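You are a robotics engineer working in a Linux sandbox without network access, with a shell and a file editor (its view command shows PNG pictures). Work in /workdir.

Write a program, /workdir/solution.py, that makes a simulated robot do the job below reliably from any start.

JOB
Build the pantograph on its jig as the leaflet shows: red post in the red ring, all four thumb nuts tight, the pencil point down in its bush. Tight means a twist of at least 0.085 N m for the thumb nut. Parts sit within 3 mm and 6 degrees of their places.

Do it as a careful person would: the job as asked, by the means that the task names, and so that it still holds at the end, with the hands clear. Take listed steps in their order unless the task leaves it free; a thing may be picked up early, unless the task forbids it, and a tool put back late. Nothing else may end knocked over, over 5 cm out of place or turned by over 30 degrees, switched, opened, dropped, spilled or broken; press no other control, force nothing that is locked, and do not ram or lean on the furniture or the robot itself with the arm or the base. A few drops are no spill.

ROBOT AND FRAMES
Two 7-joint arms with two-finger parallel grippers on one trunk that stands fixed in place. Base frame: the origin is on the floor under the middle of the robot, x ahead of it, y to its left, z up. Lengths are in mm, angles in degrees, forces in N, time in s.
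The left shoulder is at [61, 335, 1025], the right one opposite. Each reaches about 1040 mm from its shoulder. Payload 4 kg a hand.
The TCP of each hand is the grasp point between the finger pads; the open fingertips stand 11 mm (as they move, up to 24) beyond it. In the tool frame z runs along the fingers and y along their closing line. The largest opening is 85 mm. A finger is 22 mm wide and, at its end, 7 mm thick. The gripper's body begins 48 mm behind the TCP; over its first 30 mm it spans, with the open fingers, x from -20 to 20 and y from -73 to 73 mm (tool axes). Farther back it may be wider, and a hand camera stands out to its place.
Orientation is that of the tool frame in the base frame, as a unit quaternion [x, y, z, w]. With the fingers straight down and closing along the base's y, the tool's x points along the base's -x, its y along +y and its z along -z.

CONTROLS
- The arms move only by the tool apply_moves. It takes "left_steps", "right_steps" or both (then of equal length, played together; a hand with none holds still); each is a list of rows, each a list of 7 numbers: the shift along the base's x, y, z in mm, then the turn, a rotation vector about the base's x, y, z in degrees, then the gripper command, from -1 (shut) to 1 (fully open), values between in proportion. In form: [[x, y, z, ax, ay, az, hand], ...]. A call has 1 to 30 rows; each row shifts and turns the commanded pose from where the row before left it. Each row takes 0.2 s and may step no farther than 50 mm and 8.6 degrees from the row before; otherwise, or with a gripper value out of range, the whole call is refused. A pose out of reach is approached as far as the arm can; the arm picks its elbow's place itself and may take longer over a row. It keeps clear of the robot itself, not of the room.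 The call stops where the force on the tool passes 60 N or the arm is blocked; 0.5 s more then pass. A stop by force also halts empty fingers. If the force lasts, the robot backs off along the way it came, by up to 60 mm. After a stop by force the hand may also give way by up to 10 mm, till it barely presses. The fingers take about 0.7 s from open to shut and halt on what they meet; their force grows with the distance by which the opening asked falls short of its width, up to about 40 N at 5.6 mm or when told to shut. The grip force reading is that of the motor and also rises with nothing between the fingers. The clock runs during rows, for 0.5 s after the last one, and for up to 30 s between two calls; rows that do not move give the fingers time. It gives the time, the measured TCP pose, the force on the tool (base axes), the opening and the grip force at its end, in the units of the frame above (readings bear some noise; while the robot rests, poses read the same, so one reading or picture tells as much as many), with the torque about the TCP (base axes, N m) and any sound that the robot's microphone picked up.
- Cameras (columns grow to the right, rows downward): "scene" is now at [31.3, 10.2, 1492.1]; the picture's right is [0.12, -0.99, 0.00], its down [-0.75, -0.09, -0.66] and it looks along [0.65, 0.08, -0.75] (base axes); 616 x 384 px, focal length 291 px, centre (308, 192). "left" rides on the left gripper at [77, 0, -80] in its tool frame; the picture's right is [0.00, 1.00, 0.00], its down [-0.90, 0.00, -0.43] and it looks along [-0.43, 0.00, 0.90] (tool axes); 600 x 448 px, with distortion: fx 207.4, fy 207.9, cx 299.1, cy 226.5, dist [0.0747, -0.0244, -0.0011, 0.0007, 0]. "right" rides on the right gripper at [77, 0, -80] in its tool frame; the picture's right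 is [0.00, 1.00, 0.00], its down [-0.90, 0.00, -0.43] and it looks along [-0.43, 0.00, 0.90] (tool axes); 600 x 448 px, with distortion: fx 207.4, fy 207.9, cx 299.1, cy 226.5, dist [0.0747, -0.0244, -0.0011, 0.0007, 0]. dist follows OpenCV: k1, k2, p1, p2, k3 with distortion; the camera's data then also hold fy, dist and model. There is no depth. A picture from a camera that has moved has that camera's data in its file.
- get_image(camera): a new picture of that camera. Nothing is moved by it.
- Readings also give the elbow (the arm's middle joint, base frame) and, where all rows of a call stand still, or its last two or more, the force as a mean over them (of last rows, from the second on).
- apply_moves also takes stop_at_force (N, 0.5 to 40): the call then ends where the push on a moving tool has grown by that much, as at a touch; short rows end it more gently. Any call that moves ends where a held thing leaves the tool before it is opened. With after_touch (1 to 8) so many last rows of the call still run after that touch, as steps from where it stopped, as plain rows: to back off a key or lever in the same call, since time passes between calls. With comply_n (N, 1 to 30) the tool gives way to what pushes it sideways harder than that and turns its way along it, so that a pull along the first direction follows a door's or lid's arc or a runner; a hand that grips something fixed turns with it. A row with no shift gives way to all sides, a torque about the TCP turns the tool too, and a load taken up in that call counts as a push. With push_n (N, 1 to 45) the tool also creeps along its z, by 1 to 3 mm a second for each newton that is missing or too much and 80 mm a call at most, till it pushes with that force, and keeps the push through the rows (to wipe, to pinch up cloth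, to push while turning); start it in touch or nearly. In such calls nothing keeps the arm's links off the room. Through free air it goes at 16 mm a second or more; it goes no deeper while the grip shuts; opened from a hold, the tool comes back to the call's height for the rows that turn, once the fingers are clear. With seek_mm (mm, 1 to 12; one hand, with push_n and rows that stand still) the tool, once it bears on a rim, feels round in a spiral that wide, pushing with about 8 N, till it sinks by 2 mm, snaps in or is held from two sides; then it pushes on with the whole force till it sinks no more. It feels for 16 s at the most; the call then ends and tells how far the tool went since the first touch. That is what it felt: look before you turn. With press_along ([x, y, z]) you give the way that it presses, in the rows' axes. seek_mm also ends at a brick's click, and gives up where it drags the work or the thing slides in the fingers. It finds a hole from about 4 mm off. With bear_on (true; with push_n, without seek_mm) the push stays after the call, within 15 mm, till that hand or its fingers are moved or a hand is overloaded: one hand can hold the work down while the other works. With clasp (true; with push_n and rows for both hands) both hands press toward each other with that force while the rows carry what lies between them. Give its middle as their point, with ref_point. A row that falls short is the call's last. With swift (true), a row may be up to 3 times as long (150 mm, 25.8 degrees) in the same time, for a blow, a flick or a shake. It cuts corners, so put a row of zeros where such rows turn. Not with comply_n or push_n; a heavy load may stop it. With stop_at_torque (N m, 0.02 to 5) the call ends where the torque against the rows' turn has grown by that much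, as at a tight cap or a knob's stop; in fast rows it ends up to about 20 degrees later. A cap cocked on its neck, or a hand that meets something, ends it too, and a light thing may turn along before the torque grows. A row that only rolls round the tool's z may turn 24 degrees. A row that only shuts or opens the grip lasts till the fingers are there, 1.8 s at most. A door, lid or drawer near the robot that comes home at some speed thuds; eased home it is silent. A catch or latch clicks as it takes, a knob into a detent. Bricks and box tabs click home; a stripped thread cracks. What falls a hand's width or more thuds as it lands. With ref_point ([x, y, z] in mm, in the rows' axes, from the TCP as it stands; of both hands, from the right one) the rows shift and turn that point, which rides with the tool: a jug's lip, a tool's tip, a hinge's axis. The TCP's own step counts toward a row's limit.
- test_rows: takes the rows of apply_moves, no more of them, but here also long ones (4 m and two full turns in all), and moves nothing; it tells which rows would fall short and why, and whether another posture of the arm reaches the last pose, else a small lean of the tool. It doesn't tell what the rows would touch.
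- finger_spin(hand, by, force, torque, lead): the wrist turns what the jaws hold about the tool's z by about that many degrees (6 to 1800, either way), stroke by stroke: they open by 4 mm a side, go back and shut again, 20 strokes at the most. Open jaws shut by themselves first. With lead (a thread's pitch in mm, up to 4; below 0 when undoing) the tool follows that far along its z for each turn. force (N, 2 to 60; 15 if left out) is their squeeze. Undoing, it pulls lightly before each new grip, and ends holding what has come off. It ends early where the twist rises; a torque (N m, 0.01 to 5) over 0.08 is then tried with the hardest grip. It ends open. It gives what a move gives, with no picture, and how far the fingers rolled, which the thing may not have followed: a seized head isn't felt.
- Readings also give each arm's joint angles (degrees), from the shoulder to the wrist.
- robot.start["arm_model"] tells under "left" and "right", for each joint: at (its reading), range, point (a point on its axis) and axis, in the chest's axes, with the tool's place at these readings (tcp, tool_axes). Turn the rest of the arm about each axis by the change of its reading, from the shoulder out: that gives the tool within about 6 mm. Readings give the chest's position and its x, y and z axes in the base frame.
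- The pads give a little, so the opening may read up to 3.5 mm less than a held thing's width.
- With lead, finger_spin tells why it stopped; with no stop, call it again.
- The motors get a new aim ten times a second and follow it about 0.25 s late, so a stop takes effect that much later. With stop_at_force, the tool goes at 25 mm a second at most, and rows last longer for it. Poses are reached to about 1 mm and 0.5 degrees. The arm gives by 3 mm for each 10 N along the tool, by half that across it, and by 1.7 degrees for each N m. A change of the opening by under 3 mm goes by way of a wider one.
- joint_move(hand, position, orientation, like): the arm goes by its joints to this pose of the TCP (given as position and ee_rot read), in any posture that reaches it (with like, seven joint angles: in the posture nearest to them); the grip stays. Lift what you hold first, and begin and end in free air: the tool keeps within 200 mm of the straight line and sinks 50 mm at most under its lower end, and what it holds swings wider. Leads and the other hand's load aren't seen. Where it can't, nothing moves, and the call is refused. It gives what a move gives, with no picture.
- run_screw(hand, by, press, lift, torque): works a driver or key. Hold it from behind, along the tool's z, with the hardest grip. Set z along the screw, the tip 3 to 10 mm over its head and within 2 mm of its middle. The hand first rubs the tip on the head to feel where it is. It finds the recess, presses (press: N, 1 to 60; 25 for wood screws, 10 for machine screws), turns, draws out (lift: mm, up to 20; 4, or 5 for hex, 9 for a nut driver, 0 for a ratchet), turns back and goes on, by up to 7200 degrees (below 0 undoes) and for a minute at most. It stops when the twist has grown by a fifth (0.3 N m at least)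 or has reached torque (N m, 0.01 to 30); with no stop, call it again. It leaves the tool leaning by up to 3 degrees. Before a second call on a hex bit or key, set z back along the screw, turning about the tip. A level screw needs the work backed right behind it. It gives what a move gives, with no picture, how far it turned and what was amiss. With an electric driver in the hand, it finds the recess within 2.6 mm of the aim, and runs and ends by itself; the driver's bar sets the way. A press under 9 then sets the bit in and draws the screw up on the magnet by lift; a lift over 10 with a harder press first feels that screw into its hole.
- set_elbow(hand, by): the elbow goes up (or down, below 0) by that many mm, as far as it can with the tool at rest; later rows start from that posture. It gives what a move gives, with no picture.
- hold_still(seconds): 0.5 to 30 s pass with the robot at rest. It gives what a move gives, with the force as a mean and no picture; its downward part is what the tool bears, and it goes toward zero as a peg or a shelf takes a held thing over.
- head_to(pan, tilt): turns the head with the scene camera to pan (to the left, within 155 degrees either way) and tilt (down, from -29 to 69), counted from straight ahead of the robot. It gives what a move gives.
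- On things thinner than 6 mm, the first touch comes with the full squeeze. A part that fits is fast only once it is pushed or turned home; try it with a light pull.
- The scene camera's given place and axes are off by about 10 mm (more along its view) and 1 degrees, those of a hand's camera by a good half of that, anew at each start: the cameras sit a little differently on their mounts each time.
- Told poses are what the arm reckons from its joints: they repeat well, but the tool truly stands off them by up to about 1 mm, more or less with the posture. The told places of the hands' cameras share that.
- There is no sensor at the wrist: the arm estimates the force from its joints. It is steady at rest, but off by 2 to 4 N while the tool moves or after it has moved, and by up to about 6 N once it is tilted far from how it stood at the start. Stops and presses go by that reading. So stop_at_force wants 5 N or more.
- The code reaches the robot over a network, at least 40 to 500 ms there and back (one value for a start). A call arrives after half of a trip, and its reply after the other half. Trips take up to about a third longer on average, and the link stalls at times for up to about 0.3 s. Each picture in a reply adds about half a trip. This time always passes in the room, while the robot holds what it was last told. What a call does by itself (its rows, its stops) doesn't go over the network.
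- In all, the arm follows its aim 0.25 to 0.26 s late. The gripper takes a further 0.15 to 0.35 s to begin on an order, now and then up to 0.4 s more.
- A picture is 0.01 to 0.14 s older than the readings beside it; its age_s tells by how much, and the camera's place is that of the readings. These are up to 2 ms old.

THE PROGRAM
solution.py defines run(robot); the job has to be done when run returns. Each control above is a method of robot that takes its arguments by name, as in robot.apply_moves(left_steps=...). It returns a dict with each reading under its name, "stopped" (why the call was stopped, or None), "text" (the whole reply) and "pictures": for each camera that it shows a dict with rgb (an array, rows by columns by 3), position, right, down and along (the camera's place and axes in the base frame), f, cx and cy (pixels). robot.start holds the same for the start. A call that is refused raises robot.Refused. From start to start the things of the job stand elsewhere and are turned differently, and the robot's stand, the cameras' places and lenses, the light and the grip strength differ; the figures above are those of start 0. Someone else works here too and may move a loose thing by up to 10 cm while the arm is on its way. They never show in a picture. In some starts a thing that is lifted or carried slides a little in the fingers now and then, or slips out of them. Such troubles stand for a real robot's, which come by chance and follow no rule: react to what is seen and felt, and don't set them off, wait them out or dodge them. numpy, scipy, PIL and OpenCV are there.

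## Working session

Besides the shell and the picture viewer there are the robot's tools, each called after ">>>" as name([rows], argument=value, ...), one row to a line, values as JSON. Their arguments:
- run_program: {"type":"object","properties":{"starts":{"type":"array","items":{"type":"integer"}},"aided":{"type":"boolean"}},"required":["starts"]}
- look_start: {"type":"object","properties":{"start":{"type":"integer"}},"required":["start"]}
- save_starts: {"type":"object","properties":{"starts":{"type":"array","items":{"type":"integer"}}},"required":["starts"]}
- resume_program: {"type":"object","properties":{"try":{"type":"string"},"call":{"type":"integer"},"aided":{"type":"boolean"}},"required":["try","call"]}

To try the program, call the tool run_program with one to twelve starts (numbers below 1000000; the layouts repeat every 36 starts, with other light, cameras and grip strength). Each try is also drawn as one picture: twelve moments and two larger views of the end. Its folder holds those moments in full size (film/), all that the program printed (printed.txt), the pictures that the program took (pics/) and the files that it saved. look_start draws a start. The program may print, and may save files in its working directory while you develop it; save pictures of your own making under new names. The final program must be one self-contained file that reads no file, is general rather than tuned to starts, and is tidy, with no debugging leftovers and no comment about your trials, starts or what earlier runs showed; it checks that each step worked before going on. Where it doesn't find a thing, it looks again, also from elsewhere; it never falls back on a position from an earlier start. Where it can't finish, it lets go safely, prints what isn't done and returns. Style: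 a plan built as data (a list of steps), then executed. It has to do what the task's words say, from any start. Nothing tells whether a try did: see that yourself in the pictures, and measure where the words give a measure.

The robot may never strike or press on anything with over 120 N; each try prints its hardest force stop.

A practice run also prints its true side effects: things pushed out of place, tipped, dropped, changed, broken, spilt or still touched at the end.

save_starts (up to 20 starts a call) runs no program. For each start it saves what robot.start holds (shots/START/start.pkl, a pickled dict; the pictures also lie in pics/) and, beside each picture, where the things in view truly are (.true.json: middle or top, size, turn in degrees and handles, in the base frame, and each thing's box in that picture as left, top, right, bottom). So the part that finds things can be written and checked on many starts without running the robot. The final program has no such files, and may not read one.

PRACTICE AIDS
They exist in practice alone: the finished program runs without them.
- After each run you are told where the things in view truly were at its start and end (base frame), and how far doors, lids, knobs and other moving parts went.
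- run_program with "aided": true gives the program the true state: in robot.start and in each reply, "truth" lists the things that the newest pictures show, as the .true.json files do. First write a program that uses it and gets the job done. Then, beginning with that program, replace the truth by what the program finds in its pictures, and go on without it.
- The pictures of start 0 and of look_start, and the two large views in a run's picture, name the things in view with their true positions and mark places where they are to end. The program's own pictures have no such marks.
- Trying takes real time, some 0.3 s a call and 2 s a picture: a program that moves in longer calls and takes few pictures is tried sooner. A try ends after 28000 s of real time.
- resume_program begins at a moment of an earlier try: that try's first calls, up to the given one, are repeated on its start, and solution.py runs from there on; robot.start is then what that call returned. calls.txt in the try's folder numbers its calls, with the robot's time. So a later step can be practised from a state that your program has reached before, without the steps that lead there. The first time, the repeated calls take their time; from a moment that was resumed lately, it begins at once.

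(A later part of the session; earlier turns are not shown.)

```bash
cd /workdir && cat src/e_room.py src/f_find.py src/h_calib.py
```

```text
# ---------------------------------------------------------------- room for the hand

@lru_cache(maxsize=None)
def hand_points(gap):
    """Points on the fingers, and points on the rest of the hand."""
    solids = hand_shape(gap).solids
    fingers, body = Shape(*solids[:4]), Shape(*solids[4:])
    grid = np.mgrid[-60:105:13, -78:79:13, -150:0:13].reshape(3, -1).T
    distance = body.distance(grid)
    return fingers.cloud[fingers.cloud[:, 2] > -3], np.vstack([body.cloud, grid[(distance > -6) & (distance < 0)]])


class Terrain:
    """The heights of the room and of some things in it, as seen from above."""

    LOW, SIZE, UNIT = np.array([-200, -650]), np.array([650, 1350]), 0.1

    def __init__(self, things, ground=None):
        self.heights = np.full(self.SIZE, -7000, np.int16) if ground is None else ground.heights.copy()
        self.widened = {0: self.heights}
        for thing in things:
            cells = self.cells(thing.cloud)
            (x0, y0), (x1, y1) = cells.min(0), cells.max(0) + 1
            for x in range(x0, x1, 32):
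                strip = self.heights[x:min(x + 32, x1), y0:y1]
                places = np.indices(strip.shape).reshape(2, -1).T + [x, y0] + self.LOW
                strip[:] = np.maximum(strip, (thing.heights(places) / self.UNIT).round().reshape(strip.shape))

    def cells(self, points):
        return (points[..., :2] - self.LOW + 0.5).astype(np.int32).clip(0, self.SIZE - 1)

    def headroom(self, points, *margins):
        """How far the lowest of the points is above the terrain, with all in it widened by each margin."""
        cells = self.cells(points) @ np.array([self.SIZE[1], 1], np.int32)
        for margin in set(margins) - set(self.widened):
            disc = np.hypot(*np.indices((2 * margin + 1,) * 2) - margin) < margin + 0.5
            self.widened[margin] = cv2.dilate(self.heights, disc.astype(np.uint8))
        return [(points[..., 2] - self.widened[margin].take(cells) * self.UNIT).min(-1) for margin in margins]

    def crowding(self, poses, gap):
        """A cost for each pose of the hand: zero with room all round, infinite where it would touch."""
        fingers, body = hand_points(gap)
        cost = np.full(len(poses), np.inf)
        for chunk in np.array_split(np.arange(len(poses)), len(poses) // 500 + 1):
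            tight, snug, easy = self.headroom(carry(poses[chunk], fingers), 1, 3, 5)
            cost_so_far = (snug < 0.6) + 0.4 * (easy < 0.6) + ramp(tight, 2, 0.6) / 2
            chunk, cost_so_far = chunk[tight > 0.6], cost_so_far[tight > 0.6]
            tight, snug, easy = self.headroom(carry(poses[chunk], body), 4, 8, 15)
            cost[chunk] = np.where(tight > 2, cost_so_far + 3 * (snug < 3) + (easy < 8), np.inf)
        return cost

    def shortfall(self, poses, points, margin):
        """How much higher each pose would have to be for points that ride with the hand to pass with a margin."""
        return 8 - self.headroom(carry(poses, points), margin)[0]


@lru_cache(maxsize=None)
def bare_room():
    return Terrain([DESK, JIG, LEAFLET, *JIG_FITTINGS, *WALLS])


# ---------------------------------------------------------------- finding the parts

Search = namedtuple("Search", "shape colour stances most tries least")
FLAT, FREE = (6, 6, 3, 0.02, 0.02, 10), (4, 4, 4, 8, 8, 8)
GROUNDED, SEATED = (3, 3, 0.1, 0.02, 0.02, 4), (1.5, 1.5, 6, 3, 3, 3)
TWINS = {RED_POST: BLACK_POST, BUSH_BAR: LONG_BAR}
FLOORS = (TABLE, 0, 18)
CHANCE = 0.2  # the score of an outline that is laid on nothing in particular


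def stances(tilts, period, step, supports, roll=0):
    """Ways in which a thing may rest: its orientation and the height of what bears it."""
    return [(turn(Z * yaw) @ turn(-X * tilt) @ turn(Z * roll), support)
            for tilt in tilts for yaw in range(0, period, step) for support in supports]


SEARCHES = [
    Search(BOARD, "brown", stances([0], 180, 4, [TABLE]), 1, 3, 0.4),
    Search(LONG_BAR, "wood", stances([0], 180, 3, (TABLE, -4, 12)), 2, 4, 0.55),
    Search(SHORT_BAR, "wood", stances([0], 180, 5, (TABLE, -4, 12)), 2, 4, 0.55),
    Search(REST, "brown", stances([0], 180, 4, [TABLE]), 1, 3, 0.25),
    Search(NUT, "yellow", stances([0], 1, 1, FLOORS) + stances([90], 360, 30, FLOORS), 4, 40, 0.45),
    Search(PENCIL, "yellow", stances([0], 1, 1, (TABLE + 5, 0)) + stances([90], 360, 6, FLOORS), 1, 4, 0.5),
    Search(BLACK_POST, "post", stances([0], 90, 30, FLOORS) + stances([90], 360, 20, FLOORS)
           + stances([52], 360, 20, [TABLE]) + stances([80], 360, 20, [TABLE], roll=45), 4, 60, 0.3),
]
LEANING = [stance for roll in (0, 30, 60) for stance in stances((35, 45, 57, 68, 80), 360, 15, [TABLE], roll)]


def mean_colours(views, points):
    """What the views together show at points, and their summed weight."""
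    total, weights = 0, 1e-6
    for view in views:
        colours, weight = view.colours_at(points)
        total, weights = total + colours * weight[..., None], weights + weight
    return total / weights[..., None], weights


class Votes:
    """The colours that several views show at the points of a grid, layer by layer."""

    PITCH, RISE = 2.5, 4

    def __init__(self, views, low, high):
        self.views, self.low, self.layers = views, np.array(low, float), {}
        self.grid = np.stack(np.meshgrid(*(np.arange(a, b, self.PITCH) for a, b in zip(low, high)), indexing="ij"), -1)

    def layer(self, z):
        number = round(z / self.RISE)
        if number not in self.layers:
            points = np.dstack([self.grid, np.full(self.grid.shape[:2], number * self.RISE)])
            self.layers[number] = mean_colours(self.views, points)[0].astype(np.float32)
        return self.layers[number]

    def mean_over(self, cells, offsets, channel):
        """The mean of a colour over a pattern of points, for the pattern set at each cell."""
        steps = np.round(offsets[:, :2] / self.PITCH).astype(int)
        total = 0
        for (dx, dy), z in zip(steps, offsets[:, 2]):
            rows, columns = (cells[:, 0] + dx).clip(0, len(self.grid) - 1), cells[:, 1] + dy
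            total = total + self.layer(z)[rows, columns.clip(0, self.grid.shape[1] - 1), channel]
        return total / len(offsets)

    def guesses(self, search):
        """Poses at which the thing's colour fills its shape and ends at its outline, the likeliest first."""
        channel, shape, found = COLOURS.index(search.colour), search.shape, []
        inside, around = shape.probes
        anchor = inside[np.argmin(np.linalg.norm(inside - inside.mean(0), axis=1))]
        for rotation, support in search.stances:
            heights = shape.corners @ rotation[2]
            pose = frame(Z * (support - heights.min()) - rotation @ anchor * [1, 1, 0], rotation)
            cells = np.argwhere(self.layer(carry(pose, anchor)[2])[..., channel] > 0.3)
            filled = self.mean_over(cells, carry(pose, inside), channel)
            cells, filled = cells[filled > 0.3], filled[filled > 0.3]
            if len(cells):
                beside = np.isinf(shape.entry(shape.middle + 1e4 * rotation[2], around))
                beside &= (around @ rotation[2] > heights.min()) & (around @ rotation[2] < heights.max() + 3)
                scores = filled - self.mean_over(cells, carry(pose, around[beside][:60]), channel)
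                while scores.max() > 0.2:
                    best = np.argmax(scores)
                    found.append((scores[best], shifted(pose, [*self.grid[tuple(cells[best])], 0])))
                    scores[np.linalg.norm(cells - cells[best], axis=1) < max(5, shape.radius / 8)] = 0
        return [Thing(shape, pose) for _, pose in sorted(found, key=lambda guess: -guess[0])]


def nearest_views(views, point, count):
    usable = [view for view in views if view.shows(view.project(point[None]))[0]]
    return sorted(usable, key=lambda view: np.linalg.norm(view.pose[:3, 3] - point))[:count]


def overlap(thing, other):
    """Whether two things would share much of their room."""
    if np.linalg.norm(thing.middle - other.middle) > thing.shape.radius + other.shape.radius:
        return False
    if thing.shape is other.shape and np.linalg.norm(thing.heart - other.heart) < 12.5:
        return True
    if other.distance(carry(thing.pose, thing.shape.top)[None])[0] < -3.5:
        return True
    return any((b.distance(carry(a.pose, a.shape.probes[0])) < 0).mean() > 0.15
               for a, b in ((thing, other), (other, thing)))


def on_table(point):
    return DESK.distance(level([point[:2]], TABLE - 15))[0] < 5 and LEAFLET.distance(point[None])[0] > 0


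def near(thing, things):
    """The other things that may screen a thing."""
    return [other for other in things
            if other is not thing and other.distance(thing.middle[None])[0] < thing.shape.radius + 40]


def best_of(fits):
    return max(fits, key=lambda found: found.score)


def tilt_of(pose):
    """How far a pose is from upright or flat."""
    return abs(wrap(angle_between(pose[:3, 2], Z), 90))


def lies_square(pose):
    return tilt_of(pose) < 0.5


def settle(shape, poses, views, screens):
    """Fit a thing from some poses, and keep the fit that the most edges speak for.

    A tilt has to agree clearly better with the pictures, the more so where there is nothing to lean on.
    """
    def evidence(found):
        thing = Thing(shape, found.pose)
        propped = any(other.distance(thing.cloud).min() < 3 for other in screens)
        doubt = 0 if lies_square(found.pose) else 0.05 if propped else 0.2
        return (found.score - CHANCE - doubt - any(overlap(thing, other) for other in screens)) * found.count

    fits = []
    for pose in poses:
        fits.append(fit(shape, pose, views, FLAT, (5, 4, 3, 2, 1.5), screens))
        for _ in range((fits[-1].score > CHANCE) * (1 if lies_square(pose) else 2)):
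            free = fit(shape, fits[-1].pose, views, FREE, (4, 3, 2, 2, 1.5), screens)
            fits += [free] * bool(np.radians(tilt_of(free.pose)) * shape.radius > 2)
    return Thing(shape, *max(fits, key=evidence)[:2])


def find(search, votes, known):
    """The things of one kind that the views show, other than the known ones; the likeliest first."""
    shape, groups, things = search.shape, [], []
    for guess in votes.guesses(search):
        group = next((group for group in groups if np.linalg.norm(group[0].heart - guess.heart) < 13), None)
        if (group is None or len(group) < search.tries) and on_table(guess.heart) \
                and not any(overlap(guess, other) for other in known):
            groups.append([guess]) if group is None else group.append(guess)
    for group in groups:
        if len(things) > 1 + 3 * search.most or any(sure.score > 0.7 and overlap(group[0], sure) for sure in things):
            continue
        views, screens = nearest_views(votes.views, group[0].heart, 5), near(group[0], known)
        rough = sorted((fit(shape, guess.pose, views[:3], FLAT, (5, 3), screens) for guess in group),
                       key=lambda found: (CHANCE - found.score) * found.count)
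        if isinstance(shape, Bar) and rough[0].score > 0.4:
            rough = [best_of(fit(shape, rough[0].pose @ frame(X * slide), views, FLAT, (4, 2), screens)
                             for slide in range(-36, 37, 6))]
        things.append(settle(shape, [found.pose for found in rough[:4]], views, screens))
    accepted = []
    for thing in sorted(things, key=lambda thing: -thing.score):
        if thing.score > search.least and not any(overlap(thing, other) for other in known + accepted):
            accepted.append(thing)
    return [identify(thing, votes.views) for thing in accepted]


def identify(thing, views):
    """Tell the red post from the black ones, and the bar with the bush from the plain one."""
    def share(colour, points):
        return mean_colours(views, carry(thing.pose, points))[0][:, COLOURS.index(colour)].mean()

    if thing.shape is BLACK_POST and share("red", level(circle(6) * 3, 14)) > 0.3:
        thing.shape = RED_POST
    if thing.shape is LONG_BAR:
        ends = [share("yellow", level(circle(8) * 5.5 + [100 * end, 0], 15)) for end in (1, -1)]
        if max(ends) > 0.3:
            thing.shape, thing.pose = BUSH_BAR, thing.pose @ frame(rotation=turn(Z * 180 * np.argmax(ends)))
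    return thing


# ---------------------------------------------------------------- finding the jig

CAMERA_PLACE, SIGHT_LINE = np.array([77, 0, -80]), turn(-Y * 15) @ Z
JIG_HEIGHT = 753.0
JIG_LOOKOUTS = [(640, 50), (560, 200), (560, -120), (720, 50)]
CALIBRATION_VIEWS = [(15, 180, 280), (15, 100, 200), (30, 60, 230), (40, 180, 200), (15, 260, 200), (8, 300, 240)]


def viewpoints(arm, target, distance, lean=15, roll=180, slant=0):
    """Poses from which the camera sees a point clear of the fingers, those nearest to the wish first.

    `slant` is how far to the side of the picture's middle the point is to be.
    """
    changes = np.array(list(product((0, -30, 30), range(-40, 41, 5), (0, -35, 35, -70, 70), (0, 25, 50))))
    toward, lean, roll, distance = (changes + [heading(target - arm.shoulder), lean, roll, distance]).T[..., None]
    rotations, sight = pointing(toward, lean, roll), CAMERA_PLACE + distance * (turn(X * slant) @ SIGHT_LINE)
    poses = frame(target - np.einsum("nij,nj->ni", rotations, sight), rotations)
    strain = arm.strain(poses)
    order = np.argsort(strain + abs(changes) @ [1 / 50, 1 / 80, 1 / 80, 1 / 100])
    return poses[order[strain[order] < 0.9]]


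def parked(arm):
    return inverse(arm.origin) @ frame([400, 400 * arm.side, 1000], pointing(0, 0, 180 + 60 * arm.side))


def find_jig(arm):
    """Look down from one place after another till a red patch proves to be the jig's ring."""
    for x, y in JIG_LOOKOUTS:
        lookout = viewpoints(arm, np.array([x, y, JIG_HEIGHT]), 340)[0]
        arm.glide(arm.rows(arm.sweep([lookout, lookout])))
        best = jig_in(arm.look(), x, y)
        if best and best.score > 0.55:
            return best.pose
    raise Trouble("the jig is not to be seen")


def jig_in(view, x, y):
    colours, valid, places = view.from_above((x - 250, y - 350), (x + 200, y + 350), JIG_HEIGHT, 1.5)
    redness = np.log((colours[..., 0] + 15) / (colours[..., 1] + 15))
    redness = ndimage.gaussian_filter(redness, 0.7) - ndimage.median_filter(redness, 21)
    fits = [fit(JIG_MARKS, frame(middle, turn(Z * yaw)), [view], (10, 10, 10, 1, 1, 6), (10, 7, 5, 3, 2, 2))
            for middle, _, _ in blobs(ndimage.binary_fill_holes(valid & (redness > 0.12)), places, (250, 1500))
            for yaw in range(-16, 17, 8)]
    best = max(fits, key=lambda found: found.score * (found.count > 80), default=None)
    return best and best._replace(pose=upright(best.pose))


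def upright(pose):
    return frame(pose[:3, 3], turn(Z * heading(pose[:3, 0])))


def balance(arm, views):
    """Take the jig's top for white."""
    flats = [view.from_above(*np.transpose(JIG_TOP), 0, 4) for view in views]
    colours = np.concatenate([colours[valid] for colours, valid, _ in flats])
    colours = colours[(colours.min(1) > 40) & (colours.max(1) < 240)]
    if len(colours) > 100:
        arm.white = arm.white * np.median(colours / colours.mean(1, keepdims=True), axis=0)


def adjust(arm, views, height_slack, reaches):
    """Correct the jig's frame and the camera's place on its mount, so that all views agree on the jig."""
    found = fit(JIG_MARKS, np.eye(4), views, (10, 10, height_slack, 1e-3, 1e-3, 3), reaches,
                camera_slack=(6, 6, 12, 1, 1, 1))
    arm.move_origin(upright(found.pose))
    arm.camera_error = arm.camera_error @ found.camera_error
    return found.score
```

```bash
cd /workdir && cat src/g_plan.py src/i_bench.py
```

```text
# ---------------------------------------------------------------- planning how to grip and carry

# A pinch is a place for the pads, which close along y as turned by `rotation`: its middle and width, the x and z
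# ranges of the face that the pads meet, a cost, and whether the grip is sure enough to set the part in.
Pinch = namedtuple("Pinch", "spot width face cost sure rotation", defaults=(0, True, np.eye(3)))
# A kind's leeway is how far above its goal the hand may come to rest although the part has gone in.
Kind = namedtuple("Kind", "name pinches symmetries rests leeway askew", defaults=(3, []))
Grips = namedtuple("Grips", "holds widths costs sure")
Move = namedtuple("Move", "cost thing arm hold width end final")

STEEPEST_LEAN = 58
PLAYS = {12: 0, 6: 1}  # by how much the fingers open beyond a part's width, and the cost of that
REGRIP_COST, RESCUE_COST, FUTILE = 3, 9, 100
SPARE_SPOTS = [(12, -50), (12, 50), (85, 0), (150, -85), (150, 85), (85, -100), (85, 110), (60, 165)]


def spins(count):
    return frame(rotation=turn(Z * np.arange(count)[:, None] * 360 / count))


def bar_kind(name, spots, symmetrical=True):
    pinches = [Pinch((x, 0, 3), 20, ((-8, 8), (-3, 3)), abs(x - spots[0]) / 25, True, turn(Z * yaw))
               for x in spots for yaw in ([0] if symmetrical else [0, 180])]
    flips = spun(spins(2), [0, 0, BAR_THICKNESS / 2], X * 180)
    return Kind(name, pinches, np.vstack([spins(2), flips]) if symmetrical else spins(1), [(0, 360, 15)])


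def corner_pinch(skew, tilt):
    """A pinch of a post's body that is not square to its faces."""
    rotation = turn(X * skew) @ turn(Z * tilt)
    return Pinch((0, 0, 14), round(abs(rotation[:, 1]) @ [14, 14, 18]), ((-7, 7), (0, 0)),
                 abs(skew) / 40 + abs(tilt) / 8, False, rotation)


POST_PINCHES = [Pinch((0, 0, 14), 14, ((-7, 7), (-9, 9))),
                Pinch((0, 0, 30), 7, ((0, 0), (-6, 5)), 0.5, False),
                Pinch((0, 0, 30), 7, ((0, 0), (-6, 5)), 1, False, turn(Z * 45))]
POST_ASKEW = [*(corner_pinch(skew, tilt) for skew in range(-48, 49, 12) for tilt in (0, -12, 12)),
              *(Pinch((0, 0, 22.75), 45, ((0, 0), (0, 0)), 1, False, turn(X * skew)) for skew in (75, 90, 105))]
KINDS = {
    RED_POST: Kind("red post", POST_PINCHES, spins(4), [(90, 360, 30)], 1.2, POST_ASKEW),
    BLACK_POST: Kind("black post", POST_PINCHES, spins(4), [(90, 360, 30), (0, 90, 30)], 1.2, POST_ASKEW),
    SHORT_BAR: bar_kind("short bar", (0, -20, 20)),
    LONG_BAR: bar_kind("plain long bar", (0, -20, 20, -45, 45)),
    BUSH_BAR: bar_kind("long bar with the bush", (35, 20, 50, 0, 70), symmetrical=False),
    NUT: Kind("thumb nut", [Pinch((0, 0, 6), 21, ((0, 0), (-4, 4.5)))], spins(24), [(0, 1, 1), (90, 360, 30)], 1.2),
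    PENCIL: Kind("pencil", [Pinch((0, 0, 70), 7.8, ((0, 0), (-8, 8)))], spins(24), [(90, 360, 30)]),
}


@lru_cache(maxsize=None)
def grips(shape, askew=False):
    """Poses of the hand in a part's frame at which the pads bite well and nothing else of the hand meets the part."""
    found = []
    for pinch in KINDS[shape].pinches + KINDS[shape].askew * askew:
        face = np.array([(x, 0, z) for x in np.linspace(*pinch.face[0], 9) for z in np.linspace(*pinch.face[1], 13)])
        fingers, body = hand_points(round(pinch.width + 3))[0], Shape(*hand_shape(round(pinch.width)).solids[4:])
        for rotation in turn(Y * np.arange(0, 360, 7.5)[:, None]):
            across, _, along = (face @ rotation).T
            front = np.average(across, weights=np.exp((along.min() - along) / 3))
            for aside, depth in product((0, -5, 5), (2.5, 3.5, 5, 6.5, 8, 10, 13)):
                bite = np.minimum(along.min() + depth - along, 11 - abs(across - front - aside)).max()
                hold = frame(pinch.spot, pinch.rotation @ rotation) \
                    @ frame([front + aside, 0, along.min() + depth - tip_reach(pinch.width)])
                if bite > 2.4 and shape.distance(carry(hold, fingers)).min() > 1 \
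                        and body.distance(carry(inverse(hold), shape.cloud)).min() > 1:
                    found.append((hold, pinch.width, pinch.cost + (max(8 - bite, 0) / 3.5) ** 2, pinch.sure))
    return Grips(*map(np.array, zip(*found)))


def ease(arm, poses):
    """A cost for the arm's posture at each pose and a little above it; infinite beyond its reach."""
    strain = np.maximum(arm.strain(poses), arm.strain(shifted(poses, Z * 45)))
    lean, roll = angle_between(poses[..., :3, 2], -Z), arm.posture(poses)[2]
    cost = 1.5 * strain ** 2 + (lean / 45) ** 2 + abs(roll) / 400
    return np.where((strain < 1) & (lean < STEEPEST_LEAN), cost, np.inf)


def opening(terrain, tools, width):
    """For each pose of the hand round a part: the cost of its best opening, and that opening."""
    costs = np.array([cost + terrain.crowding(tools, round(width + play)) for play, cost in PLAYS.items()])
    return costs.min(0), np.round(width + np.array(list(PLAYS)))[costs.argmin(0)]


def station_costs(arms, terrain, shape, table, poses, wanted=True, extra=0):
    """For each arm and wanted grip: the least cost of holding a part at one of some poses or their twins, and that
    pose."""
    twins = KINDS[shape].symmetries
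    costs = np.full((len(arms), len(poses), len(twins), len(table.holds)), np.inf)
    poses = poses[:, None] @ twins
    which, twin, grip = np.nonzero((poses[..., 2, :3] @ table.holds[:, :3, 2].T < -0.5) & wanted)
    tools = poses[which, twin] @ table.holds[grip]
    cost = np.array([ease(arm, tools) for arm in arms])
    for width in set(table.widths):
        chosen = np.isfinite(cost.min(0)) & (table.widths[grip] == width)
        cost[:, chosen] += opening(terrain, tools[chosen], width)[0]
    costs[:, which, twin, grip] = cost
    costs = (costs + np.reshape(extra, (-1, 1, 1))).reshape(len(arms), -1, len(table.holds))
    return costs.min(1), poses.reshape(-1, 4, 4)[costs.argmin(1)]


def spare_poses(shape, terrain):
    """Poses at which a part can be put down for a while, lying firmly and clear of other things."""
    poses = []
    for spot in SPARE_SPOTS:
        floor = -terrain.headroom(level([spot], 0), 0)[0]
        for tilt, period, step in KINDS[shape].rests:
            for rotation, _ in stances([tilt], period, step, [0]):
                lift = floor - (shape.corners @ rotation[2]).min()
                pose = frame([*(spot - (rotation @ shape.heart)[:2]), lift], rotation)
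                if min(abs(floor), abs(floor - TABLE)) < 0.5 < 1 + terrain.headroom(carry(pose, shape.cloud), 8)[0]:
                    poses.append(pose)
    return np.reshape(poses, (-1, 4, 4))


def plan_move(arms, thing, terrain, goals, extra, regrips):
    """The cheapest first move on a thing's way to one of its goals, which cost `extra`.

    It may be put down on the way so many times, to be gripped anew or by the other hand.
    """
    table = grips(thing.shape)
    costs_at = partial(station_costs, arms, terrain, thing.shape, table)
    (onward, ends), (picks, starts) = costs_at(goals, table.sure, extra), costs_at(thing.pose[None])
    via, wanted = np.full(onward.shape, -1), (regrips > 1) | np.isfinite(np.minimum(picks, onward).min(0))
    spares = spare_poses(thing.shape, terrain) if regrips and np.isfinite(picks.min()) else []
    stops = [costs_at(pose[None], wanted)[0] for pose in spares]
    for _ in range(regrips):
        remaining = [REGRIP_COST + (table.costs + stop + onward).min() for stop in stops]
        for number, (stop, rest) in enumerate(zip(stops, remaining)):
            via[stop + rest < onward], onward = number, np.minimum(onward, stop + rest)
    totals = table.costs + picks + onward
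    best = np.unravel_index(np.argmin(totals), totals.shape)
    if via[best] >= 0:
        _, ends = costs_at(spares[via[best]][None], wanted)
    twin = inverse(thing.pose) @ starts[best]
    return Move(totals[best], thing, arms[best[0]], twin @ table.holds[best[1]], table.widths[best[1]],
                ends[best] @ inverse(twin), via[best] < 0)


def plan_rescue(arms, thing, terrain):
    """A move that takes a thing out of a tight spot with any grip, however askew, and lays it in the open."""
    table = grips(thing.shape, True)
    picks, starts = station_costs(arms, terrain, thing.shape, table, thing.pose[None])
    totals = RESCUE_COST + table.costs + picks
    best = np.unravel_index(np.argmin(totals), totals.shape)
    hold = inverse(thing.pose) @ starts[best] @ table.holds[best[1]]
    return to_spare(Move(totals[best], thing, arms[best[0]], hold, table.widths[best[1]], thing.pose, False), terrain)


def to_spare(move, terrain):
    """The same grip, ending at the handiest spare pose; if there is none, where the thing came from."""
    shape = move.thing.shape
    ends = np.vstack([move.thing.pose[None], *(spare_poses(shape, terrain)[:, None] @ KINDS[shape].symmetries)])
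    costs = ease(move.arm, ends @ move.hold) + opening(terrain, ends @ move.hold, move.width)[0]
    costs[0] = FUTILE
    return move._replace(cost=move.cost + costs.min(), end=ends[np.argmin(costs)], final=False)


def best_move(arms, terrains, part):
    """The best next move for any of the things that can become a part; each comes with the terrain round it."""
    lifts = np.array((0, 2.5, 5) if part.shape.tone == "post" else (0,))
    goals, moves = shifted(part.pose, Z * lifts[:, None]), []
    for regrips in range(3):
        moves += [plan_move(arms, thing, terrain, goals, lifts / 4, regrips) for thing, terrain in terrains.items()]
        if min(move.cost for move in moves) < (regrips + 1) * (REGRIP_COST + 2):
            break
    if min(move.cost for move in moves) > RESCUE_COST:
        moves += [plan_rescue(arms, thing, terrain) for thing, terrain in terrains.items()]
    return min(moves, key=lambda move: move.cost)


Stroke = namedtuple("Stroke", "cost arm arc angle")
NUT_WIDTH, NUT_OPEN, NUT_LIGHT = 21, 28, 19


def plan_stroke(arms, terrain, nut):
    """The quickest way to turn a nut clockwise: an arm, the poses of its arc and the angle that they span."""
    strokes, axis = [], nut.pose[:3, 3]
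    for arm in arms:
        for lean in (0, *range(8, 33, 4), *range(-8, -33, -4)):
            rotation = DOWN @ turn(Y * lean)
            pad_spot = [np.clip(-0.3 * lean, -7, 7), 0, tip_reach(NUT_WIDTH)]
            pose = frame(axis + Z * (3 + abs(lean) / 20) - rotation @ pad_spot, rotation)
            ring = spun(pose, axis, -Z * np.arange(0, 360, 4)[:, None])
            costs = ease(arm, ring) + terrain.crowding(ring, NUT_OPEN)
            step = 8 if lean else 23
            for rows in range(4, 13):
                arcs = costs[(np.arange(90)[:, None] + np.arange(rows * step // 4 + 2)) % 90].max(1)
                arc = spun(ring[np.argmin(arcs)], axis, -Z * step * np.arange(rows + 1)[:, None])
                strokes.append(Stroke(arcs.min() + 25 * (rows + 5) / (rows * step), arm, arc, rows * step))
    return min(strokes, key=lambda stroke: stroke.cost)


# ---------------------------------------------------------------- moving and looking at the bench

STATIONS = {"left": [(100, 40), (-20, 100), (90, 200), (90, 330)],
            "right": [(90, -60), (-20, -40), (10, -190), (30, -330), (160, -290), (150, -190)]}
HOVER, HIGHEST_LIFT = 45, 200
SEARCH_AREA = (-100, -520), (330, 580)
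UNSEEN = [Thing(Shape(box((-67, 260), y, (TABLE, top), 1e3))) for y, top in (((-520, 580), 46), ((-520, -130), 75))]


def raised(pose, height):
    return shifted(pose, Z * max(height - pose[2, 3], 0))


def arch(heights):
    """The lowest line over some heights that never bends upward."""
    corners = [0]
    while corners[-1] < len(heights) - 1:
        rises = heights[corners[-1] + 1:] - heights[corners[-1]]
        corners.append(corners[-1] + 1 + np.argmax(rises / np.arange(1, len(rises) + 1)))
    return np.interp(np.arange(len(heights)), corners, heights[corners])


class Bench:
    """The arms, the things that lie loose (None while they have to be looked for) and the parts built in."""

    def __init__(self, robot):
        self.link = Link(robot)
        self.arms = [Arm(self.link, name) for name in ("left", "right")]
        self.busy, self.loose, self.built, self.views, self.surveys = None, None, [], [], 0

    def things(self, without=None):
        return [thing for thing in (self.loose or []) + self.built if thing is not without]

    def terrain(self, without=None):
        return Terrain(self.things(without), unseen_room() if self.loose is None else bare_room())

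    def use(self, arm):
        """Only one arm at a time works over the table."""
        if self.busy not in (arm, None):
            self.travel(self.busy, parked(self.busy), WIDEST)
        self.busy = arm

    def route(self, arm, goal, points, terrain):
        """Poses that arch over whatever stands in the way, no higher than needed; by way of the jig if need be."""
        start = arm.aim
        hub, limit = [20, 30 * arm.side, max(start[2, 3], goal[2, 3])], max(1.2, arm.strain(start) + 0.05)
        for margin, turns in product((8, 2), ([], [start[:3, :3], goal[:3, :3]], [pointing(0, 0, 180)])):
            path = np.array(arm.sweep([*(frame(hub, each) for each in turns), goal], 30))
            lifts = np.maximum(terrain.shortfall(path, points, margin), 0)
            lifts[0] = lifts[0] if lifts[0] < HIGHEST_LIFT else HOVER  # what leans on a wall may slide up it
            path[:, 2, 3] = arch(path[:, 2, 3] + ndimage.maximum_filter1d(lifts, 3))
            if lifts.max() < HIGHEST_LIFT and arm.strain(path).max() < limit:
                return list(path)
        raise NoWay(f"the {arm.name} hand has no clear way")

    def travel(self, arm, goal, gap=None, move=None):
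        """Up, across and down to a pose; `move` tells what the hand carries."""
        self.use(arm)
        arm.raise_elbow()
        gap = arm.gap if gap is None else gap
        points = np.vstack(hand_points(round(move.width if move else gap)))
        if move:
            points = np.vstack([points, carry(inverse(move.hold), move.thing.shape.cloud)])
        stops = self.route(arm, goal, points, self.terrain(move and move.thing))
        up = through([arm.aim, stops[0], stops[0]], 15) if stops[0][2, 3] > arm.aim[2, 3] + 1 else []
        down = through([stops[-1], stops[-1], goal], 15) if stops[-1][2, 3] > goal[2, 3] + 1 else []
        arm.glide(arm.rows(up) + arm.rows(through(stops) + down + [goal] * 2, gap))
        arm.true_up()

    def look_at(self, arm, target, distance, lean=15, roll=180, slant=0):
        poses = viewpoints(arm, np.asarray(target, float), distance, lean, roll, slant)
        for pose in poses[self.terrain().shortfall(poses, np.vstack(hand_points(round(WIDEST))), 15) < -8][:20]:
            with suppress(NoWay):
                self.travel(arm, pose, WIDEST)
                return arm.look()
        raise NoWay(f"the {arm.name} camera finds no place to look from")

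    def locate_jig(self, again=False):
        """Find the jig with the left camera, and then with both cameras more exactly."""
        left, right = self.arms
        if not again:
            self.busy = left
            right.glide(right.rows(right.sweep([parked(right)])))
        self.use(left)
        left.move_origin(inverse(left.origin))
        left.move_origin(find_jig(left))
        self.calibrate(left)
        right.move_origin(inverse(right.origin) @ left.origin)
        self.calibrate(right)

    def calibrate(self, arm):
        """Find the camera's error and the jig's frame from several views, and the jig's height by a touch."""
        views = [self.look_at(arm, JIG_MARKS.middle, distance, lean, roll)
                 for lean, roll, distance in CALIBRATION_VIEWS]
        adjust(arm, views, 8, (16, 12, 9, 6, 4, 3, 2, 2))
        self.travel(arm, frame([15, 45 * arm.side, tip_reach(0) + 8], pointing(0, 0, 180)), 0)
        touched, height = arm.feel(-Z * 18, step=1.5), arm.pose[2, 3] - tip_reach(0)
        arm.move(shifted(arm.aim, Z * 20), step=10)
        if not touched or height > 6:
            raise Trouble("the jig's top was not felt where it was seen")
        arm.move_origin(frame(Z * height))
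        if adjust(arm, views, 0.05, (4, 3, 2, 1.5, 1.5)) < 0.55:
            raise Trouble(f"the {arm.name} camera's pictures of the jig do not agree")
        balance(arm, views)
        self.views += views

    def know_table(self):
        if self.loose is None:
            self.survey()

    def survey(self, known=()):
        """Look over the whole table, each time from other places, and find all that is not built in or known."""
        aside = turn(Z * 140 * self.surveys) @ X * 25 * (self.surveys > 0)
        views, self.views, self.loose, self.surveys = self.views, [], None, self.surveys + 1
        for arm in sorted(self.arms, key=lambda arm: arm is not self.busy):
            views += [self.look_at(arm, level([spot], TABLE)[0] + aside, 250, 15, 180 + aside[1])
                      for spot in STATIONS[arm.name]]
        votes, self.loose = Votes(views, *SEARCH_AREA), list(known)
        for search in SEARCHES:
            wanted = search.most - sum(TWINS.get(part.shape, part.shape) is search.shape for part in self.things())
            found = find(search, votes, self.obstacles()) if wanted else []
            self.loose += self.sift(found, wanted, search, views) if search.shape.radius < 50 else found[:wanted]
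        for thing in self.loose[len(known):]:
            self.ground(thing, views)

    def sift(self, candidates, wanted, search, views):
        """Keep the likeliest small things; a doubtful or tilted one counts only as close pictures show it anew."""
        kept = []
        for number, thing in enumerate(candidates[:wanted + 3]):
            if len(kept) < wanted:
                known, plain = self.obstacles() + kept, angle_between(thing.pose[:3, 2], Z) < 1
                sure = thing.score > (0.75 if not lies_square(thing.pose) else 0.45 if plain else 0.55)
                if sure and not any(overlap(thing, other) for other in kept):
                    kept.append(thing)
                else:
                    kept += self.look_closer(thing, search, views, known, kept + candidates[number:])
        return kept

    def look_closer(self, thing, search, views, known, unlisted):
        """What close pictures show where a thing seemed to be; on its way the hand also avoids some unlisted things."""
        arm, close = self.arms[int(thing.middle[1] < 60)], []
        listed, self.loose = self.loose, self.loose + unlisted
        for lean, roll in ((20, 110), (35, 180), (20, 250)):
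            with suppress(NoWay):
                close.append(self.look_at(arm, thing.middle, 160, lean, roll))
        self.loose = listed
        close += nearest_views(views, thing.middle, 4 - len(close))
        votes, poses = Votes(close, thing.middle[:2] - 45, thing.middle[:2] + 45), [thing.pose]
        for ways in (search.stances, LEANING):
            poses += [other.pose for other in find(search._replace(most=1, stances=ways), votes, known)
                      if np.linalg.norm(other.middle - thing.middle) < 25]
        best = identify(settle(search.shape, poses, close, near(thing, known)), close)
        return [best] if best.score > 0.4 and not any(overlap(best, other) for other in known) else []

    def ground(self, thing, views):
        """A thing rests on what is under it, which tells its height better than pictures do."""
        cloud = thing.cloud
        drop = self.terrain(thing).headroom(cloud[cloud[:, 2] < cloud[:, 2].min() + 1], 0)[0]
        if lies_square(thing.pose) and abs(drop) < 9:
            thing.pose = fit(thing.shape, shifted(thing.pose, -Z * drop), nearest_views(views, thing.middle, 5),
                             GROUNDED, (3, 2, 1.5), self.screens(thing)).pose

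    def obstacles(self):
        return [JIG, *JIG_FITTINGS, *self.things()]

    def screens(self, thing):
        return near(thing, self.obstacles())


@lru_cache(maxsize=None)
def unseen_room():
    return Terrain(UNSEEN, bare_room())
```

```bash
cd /workdir && cat dev/harness.py dev/sub.py dev/lg.sh; cat dev/x2.py dev/x3.py dev/x4.py
```

```text
# ======== dev harness
import pickle, time, traceback, sys
np.set_printoptions(precision=2,suppress=True,linewidth=200)
T0=time.time()
_LOG=open('log.txt','w')
def log(*a):
    _LOG.write(' '.join(map(str,a))+'\n'); _LOG.flush()
class Spy:
    def __init__(s,r):
        s._r=r; s.start=r.start; s.Refused=r.Refused; s.n=0; s.extra=None; s.rec=[]; s.notes=[]; s.truth=r.start.get('truth'); s.last=r.start
    def __getattr__(s,k):
        f=getattr(s._r,k)
        def g(**kw):
            s.n+=1
            try: L=f(**kw)
            except s.Refused as e:
                log(f'  #{s.n} {k} REFUSED',e); raise
            if L.get('truth'): s.truth=L['truth']
            s.rec.append((k,kw,{a:({c:{x:y for x,y in p.items() if x!='rgb'} for c,p in b.items()} if a=='pictures' else b) for a,b in L.items()}))
            if 'left_position' in L:
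                s.last=L
                h=kw.get('hand') or ('left' if 'left_steps' in kw else 'right' if 'right_steps' in kw else getattr(s,'h','left')); s.h=h
                R=Rotation.from_quat(L[h+'_ee_rot']).as_matrix(); sw,tw=swing_twist(R)
                extra=[l[:150].replace('the commanded pose','').replace('the force on the tool changed by as much as was asked','FORCE').replace('now lies on the row\'s line, as far along as the tool got','') for l in L['text'].split('\n') if not l.startswith(('time_s','left_','right_','chest','head','left j','right j'))]
                log(f'  #{s.n} {k[:5]} {h[0]} t{L["time_s"]} T{time.time()-T0:.0f}',L[h+'_position'],'sw %.1f %.1f tw %.1f'%(sw[0],sw[1],tw),'F',L[h+'_contact_force'],'Tz %.2f'%np.dot(L[h+'_torque'],R[:,2]),'w',L[h+'_gripper_width'],L[h+'_gripper_force'],'j7',L[h+'_joint angles'][6],*extra)
            elif k=='get_image':
                c=kw['camera']; p=L['pictures'][c]
                cv2.imwrite(f'p{s.n:04d}_{c}.png',p['rgb'][...,::-1]); log(f'  #{s.n} pic {c}')
            else: log(f'  #{s.n} {k}',L['text'][:200])
            return L
        return g
    def dump(s): pickle.dump(dict(start=s.start,rec=s.rec,extra=s.extra,notes=s.notes),open('rec.pkl','wb'))
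def show_truth(spy,cam,word,near=None):
    for t in spy.get_image(camera=cam)['truth']:
        if word in t['name'] and (near is None or np.hypot(*(np.array(t['centre'][:2])-near[:2]))<25): log('   T',t['name'],t['centre'],t['yaw'],t['tilt'],t['foot_top_z'])
NAMES={v:k for k,v in list(globals().items()) if isinstance(v,Shape)}
def vec(p): return np.r_[p[:3,3],turn_of(p[:3,:3])]
def note(kind,**k): SPY.notes.append((SPY.n,kind,k))
def th_desc(t): return f'{NAMES.get(t.shape)} {t.score:.2f} {t.middle.round(1)} tilt {angle_between(t.pose[:3,2],Z):.0f}'
def wrap_method(cls,name,before=None,after=None):
    f=getattr(cls,name)
    def g(self,*a,**k):
        if before: before(self,*a,**k)
        r=f(self,*a,**k)
        if after: after(r,self,*a,**k)
        return r
    setattr(cls,name,g)
def mv(kind):
    def f(self,m):
        log(kind.upper(),th_desc(m.thing),m.arm.name,f'cost {m.cost:.1f} w{m.width} final {m.final} tool',(m.thing.pose@m.hold)[:3,3],'->',(m.end@m.hold)[:3,3],'lean %.0f>%.0f'%tuple(angle_between((p@m.hold)[:3,2],-Z) for p in (m.thing.pose,m.end)))
        note(kind,shape=NAMES[m.thing.shape],pose=m.thing.pose,hold=m.hold,end=m.end,arm=m.arm.name,final=m.final,width=m.width,things=[(NAMES[t.shape],t.pose) for t in self.things(m.thing)])
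    return f
wrap_method(Builder,'pick',mv('pick')); wrap_method(Builder,'put',mv('put'))
def _cal(r,self,arm):
    log('CAL',arm.name,arm.origin[:3,3],heading(arm.origin[:3,0]),vec(arm.camera_error),arm.white)
    SPY.extra={a.name:(a.origin,a.camera_error,a.white) for a in self.arms}
wrap_method(Builder,'calibrate',None,_cal)
def _sv(r,self,*a):
    for t in self.loose: log('  SEEN',th_desc(t))
    note('survey',things=[(NAMES[t.shape],t.pose,t.score) for t in self.loose],built=[(NAMES[t.shape],t.pose) for t in self.built])
wrap_method(Builder,'survey',lambda s,*a:(log('SURVEY',*[th_desc(t) for x in a for t in x]),note('survey0')),_sv)
wrap_method(Builder,'look_closer',lambda s,t,*a:log('CLOSER',th_desc(t)))
wrap_method(Builder,'inspect',None,lambda r,s,p:(log('OFFSET',NAMES[p.shape],bool(sits(r,p)),'fit',round(LASTFIT[0],2),r and vec(inverse(p.pose)@r.pose)),note('offset',shape=NAMES[p.shape],pose=p.pose,r=0 if sits(r,p) else 9,built=[(NAMES[t.shape],t.pose) for t in s.built])))
def nut_yaw(arm,nut):
    c=carry(arm.origin,nut.middle); T=[t for t in SPY.get_image(camera=arm.name).get('truth',[]) if 'nut' in t['name'] and np.linalg.norm(t['centre']-c)<9]
    return (T[0]['yaw'],T[0]['centre'][2]) if T else None
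def _tw(r,b,arm,nut,angle): log('TWIST',angle,round(r,2),nut_yaw(arm,nut) if globals().get('AUDIT') else '')
wrap_method(Builder,'twist',lambda b,a,n,g:g==32 and globals().get('AUDIT') and log('BEFORE',nut_yaw(a,n)),_tw)
def _ti(r,b,arm,nut,arc):
    if r and angle_between(arm.aim[:3,2],-Z)<1 and abs(nut.pose[0,3])<1:
        for lim in globals().get('AUDIT',()):
            if lim: b.link.call('finger_spin',hand=arm.name,by=40,lead=1,torque=lim); log('AUDIT',lim,nut_yaw(arm,nut)); arm.aim=arm.pose
wrap_method(Builder,'tighten',None,_ti)
_held=Builder.check_held
def check_held(m):
    if sys._getframe(1).f_code.co_name=='put': m.arm.look()
    _held(m)
Builder.check_held=staticmethod(check_held)
wrap_method(Builder,'screw',lambda s,n:log('SCREW',n.pose[:3,3]))
wrap_method(Arm,'feel',None,lambda r,s,*a,**k:log('   felt',r,s.aim[:3,3]))
wrap_method(Arm,'seek',None,lambda r,s,*a,**k:log('   SEEK',s.aim[:3,3]))
LASTFIT=[0]
_fit=fit
def fit(model,pose,views,*a,**k):
    r=_fit(model,pose,views,*a,**k)
    if k.get('camera_slack')==0.45: LASTFIT.append(r.score); LASTFIT[0]=max(LASTFIT[1:][-3:])
    if len(views)==1 and model in NAMES and sys._getframe(1).f_code.co_name in('confirm','put','check_grip'): log('   FIT',sys._getframe(1).f_code.co_name,round(r.score,2),r.count,carry(r.pose,model.middle)-carry(pose,model.middle),turn_of(r.pose[:3,:3]@pose[:3,:3].T))
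    return r
FAULT=[None]; RNG=[None]
_put=Builder.put
def put(b,m):
    f,FAULT[0]=FAULT[0],None; rng=RNG[0]
    if f=='drop':
        def glide(rows):
            del m.arm.glide; k=int(rng.integers(2,len(rows)-1)); log('FAULT drop at row',k,'of',len(rows))
            m.arm.play(rows[:k]); m.arm.play([[0]*6+[min(1,(m.width+8)/42.5-1)]]); m.arm.look(); m.arm.glide(rows[k:])
        m.arm.glide=glide
    elif f=='off' and m.final:
        d=turn(Z*rng.uniform(0,360))@X; P=m.end; log('FAULT slide',d)
        m=m._replace(end=shifted(spun(P,carry(P,m.thing.shape.middle),np.cross(Z,d)*rng.uniform(3,9)*('BAR' not in NAMES[m.thing.shape])),d*rng.uniform(2,5)))
    elif f=='off': FAULT[0]=f
    _put(b,m)
Builder.put=put
_carry_out=carry_out
def carry_out(b,step):
    r=_carry_out(b,step); SPY.dump(); return r
ALL=[t for st in PLAN for t in st]
def spied(task):
    def skill(b,*part,again=False):
        k=[t.words for t in ALL].index(task.words); log('TASK',k,task.words,'AGAIN'*again)
        note('state',step=k,again=again,arms={a.name:dict(origin=a.origin,camera_error=a.camera_error,white=a.white,aim=a.aim,gap=a.gap,shoulder=a.shoulder) for a in b.arms},busy=b.busy and b.busy.name,
             loose=b.loose and [(NAMES[t.shape],t.pose,t.score) for t in b.loose],built=[(NAMES[t.shape],t.pose) for t in b.built],surveys=b.surveys)
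        if k in PROBE and not again: log('EMPTY'); b.inspect(*part)
        if k and not again and RNG[0].random()<globals().get('FAULTS',0): FAULT[0]=RNG[0].choice(['drop','off'])
        task.skill(b,*part,again=again)
    return Task(task.words,skill,*task.arguments)
PLAN=[[spied(t) for t in st if ALL.index(t) not in globals().get('SKIP',())] for st in PLAN]
PROBE=globals().get('PROBE',())
_print=print
def print(*a): _print(f'[{SPY.n}]',a[0][-70:]); log('PRINT',*a)
_run=run
def run(robot):
    global SPY
    SPY=Spy(robot); RNG[0]=np.random.default_rng(int(robot.start['pictures']['scene']['rgb'].sum()))
    try: _run(SPY)
    except Exception:
        log(traceback.format_exc()); _print('CRASH',traceback.format_exc()[-600:])
    finally: SPY.dump()
def sub(f,a,b,n=1):
    f='/workdir/'+(f if '/' in f else 'src/'+f)
    s=open(f).read(); assert s.count(a)>=1,(f,a); assert n!=1 or s.count(a)==1,(f,a,s.count(a)); open(f,'w').write(s.replace(a,b))
def span(f,a,b,new):
    f='/workdir/'+(f if '/' in f else 'src/'+f)
    s=open(f).read(); i=s.index(a); j=s.index(b,i) if b else len(s); open(f,'w').write(s[:i]+new+s[j:])
#!/bin/bash
# lg.sh run from-call to-call : events only
awk -v a=$2 -v b=$3 '/^  #/{n=substr($1,2)+0; next} n>=a && n<=b && !/SEEN (BOARD|REST)/ && !/FIT confirm/{print n": "$0}' runs/$1/log.txt | grep -E -v "${4:-XXXX}" | cut -c1-170 | sed 's/  */ /g'
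"""collect the offset checks of runs with their views and the truth"""
exec(open('dev/off.py').read())
def cases(runs,want=None):
    for d in runs:
        A,V=load_run(d); r=load(d+'/rec.pkl')
        for n,k,o in r['notes']:
            if k!='offset' or (want and not want(o)): continue
            vs=[v for v in V if v.n<=n][-2:]
            S=globals()[o['shape']]; part=Thing(S,o['pose']); built=[Thing(globals()[a],b) for a,b in o['built']]
            word={'RED_POST':'red','BLACK_POST':'black','NUT':'nut','PENCIL':'pencil'}.get(o['shape'],' bar')
            c=carry(vs[0].arm.origin,part.middle); T=[t for v in vs for t in v.truth if word in t['name'] and 'rest' not in t['name']]
            t=min(T,key=lambda t:np.linalg.norm(t['centre']-c),default=None)
            e=(np.linalg.norm(t['centre']-c),t['tilt']) if t else (99,0)
            yield d[5:8]+'_'+d[-2:]+f'#{n}',part,built,vs,e,o['r']
exec(open('dev/x2.py').read())
from collections import defaultdict
VAR={'old':dict(),'c.5':dict(camera_slack=(.5,.5,.5,.4,.4,.4)),'c1':dict(camera_slack=(1,1,.5,.7,.7,.7))}
res=defaultdict(list)
for name,part,built,vs,e,_ in cases(sorted(glob.glob('runs/017_*')+glob.glob('runs/019_*')+glob.glob('runs/020_*'))):
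    S=part.shape
    for k,kw in VAR.items():
        F=[fit(S,shifted(part.pose,Z*l),vs,SEATED,(5,4,3,2,1.5),near(part,[JIG,*JIG_FITTINGS,*built]),**kw) for l in (0,6,12)]
        sh=[np.linalg.norm(carry(f.pose,S.corners)-carry(part.pose,S.corners),axis=1).mean() for f in F]
        res[k].append((name,NAMES[S],e,[(f.score,s,f.count,vec(inverse(part.pose)@f.pose)) for f,s in zip(F,sh)]))
pickle.dump(dict(res),open('dev/offres.pkl','wb'))
import pickle,numpy as np,sys
np.set_printoptions(precision=2,suppress=True,linewidth=200)
R=pickle.load(open('dev/offres.pkl','rb'))['c.5']
for grp in ('POST','BAR','NUT','PENCIL'):
    rows=[(n,e,max(F,key=lambda f:f[0]-.02*abs(f[3][2]))) for n,s,e,F in R if grp in s]
    g=[r for r in rows if r[1][0]<2.6 and r[1][1]<4]
    V=np.array([r[2][3] for r in g])
    print(grp,'xy',np.percentile(np.hypot(V[:,0],V[:,1]),[50,90,100]),'z',np.percentile(V[:,2],[0,10,50,90,100]),'ang',np.percentile(np.linalg.norm(V[:,3:],axis=1),[50,90,98,100]))
    for r in rows:
        if (r not in g and r[2][0]>.45) if 0 else ((not any(r is q for q in g) and r[2][0]>.44) or (any(r is q for q in g) and r[2][1]>2)): print('   ',r[0],np.round(r[1],1),round(r[2][0],2),round(r[2][1],1),r[2][2],r[2][3])
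```

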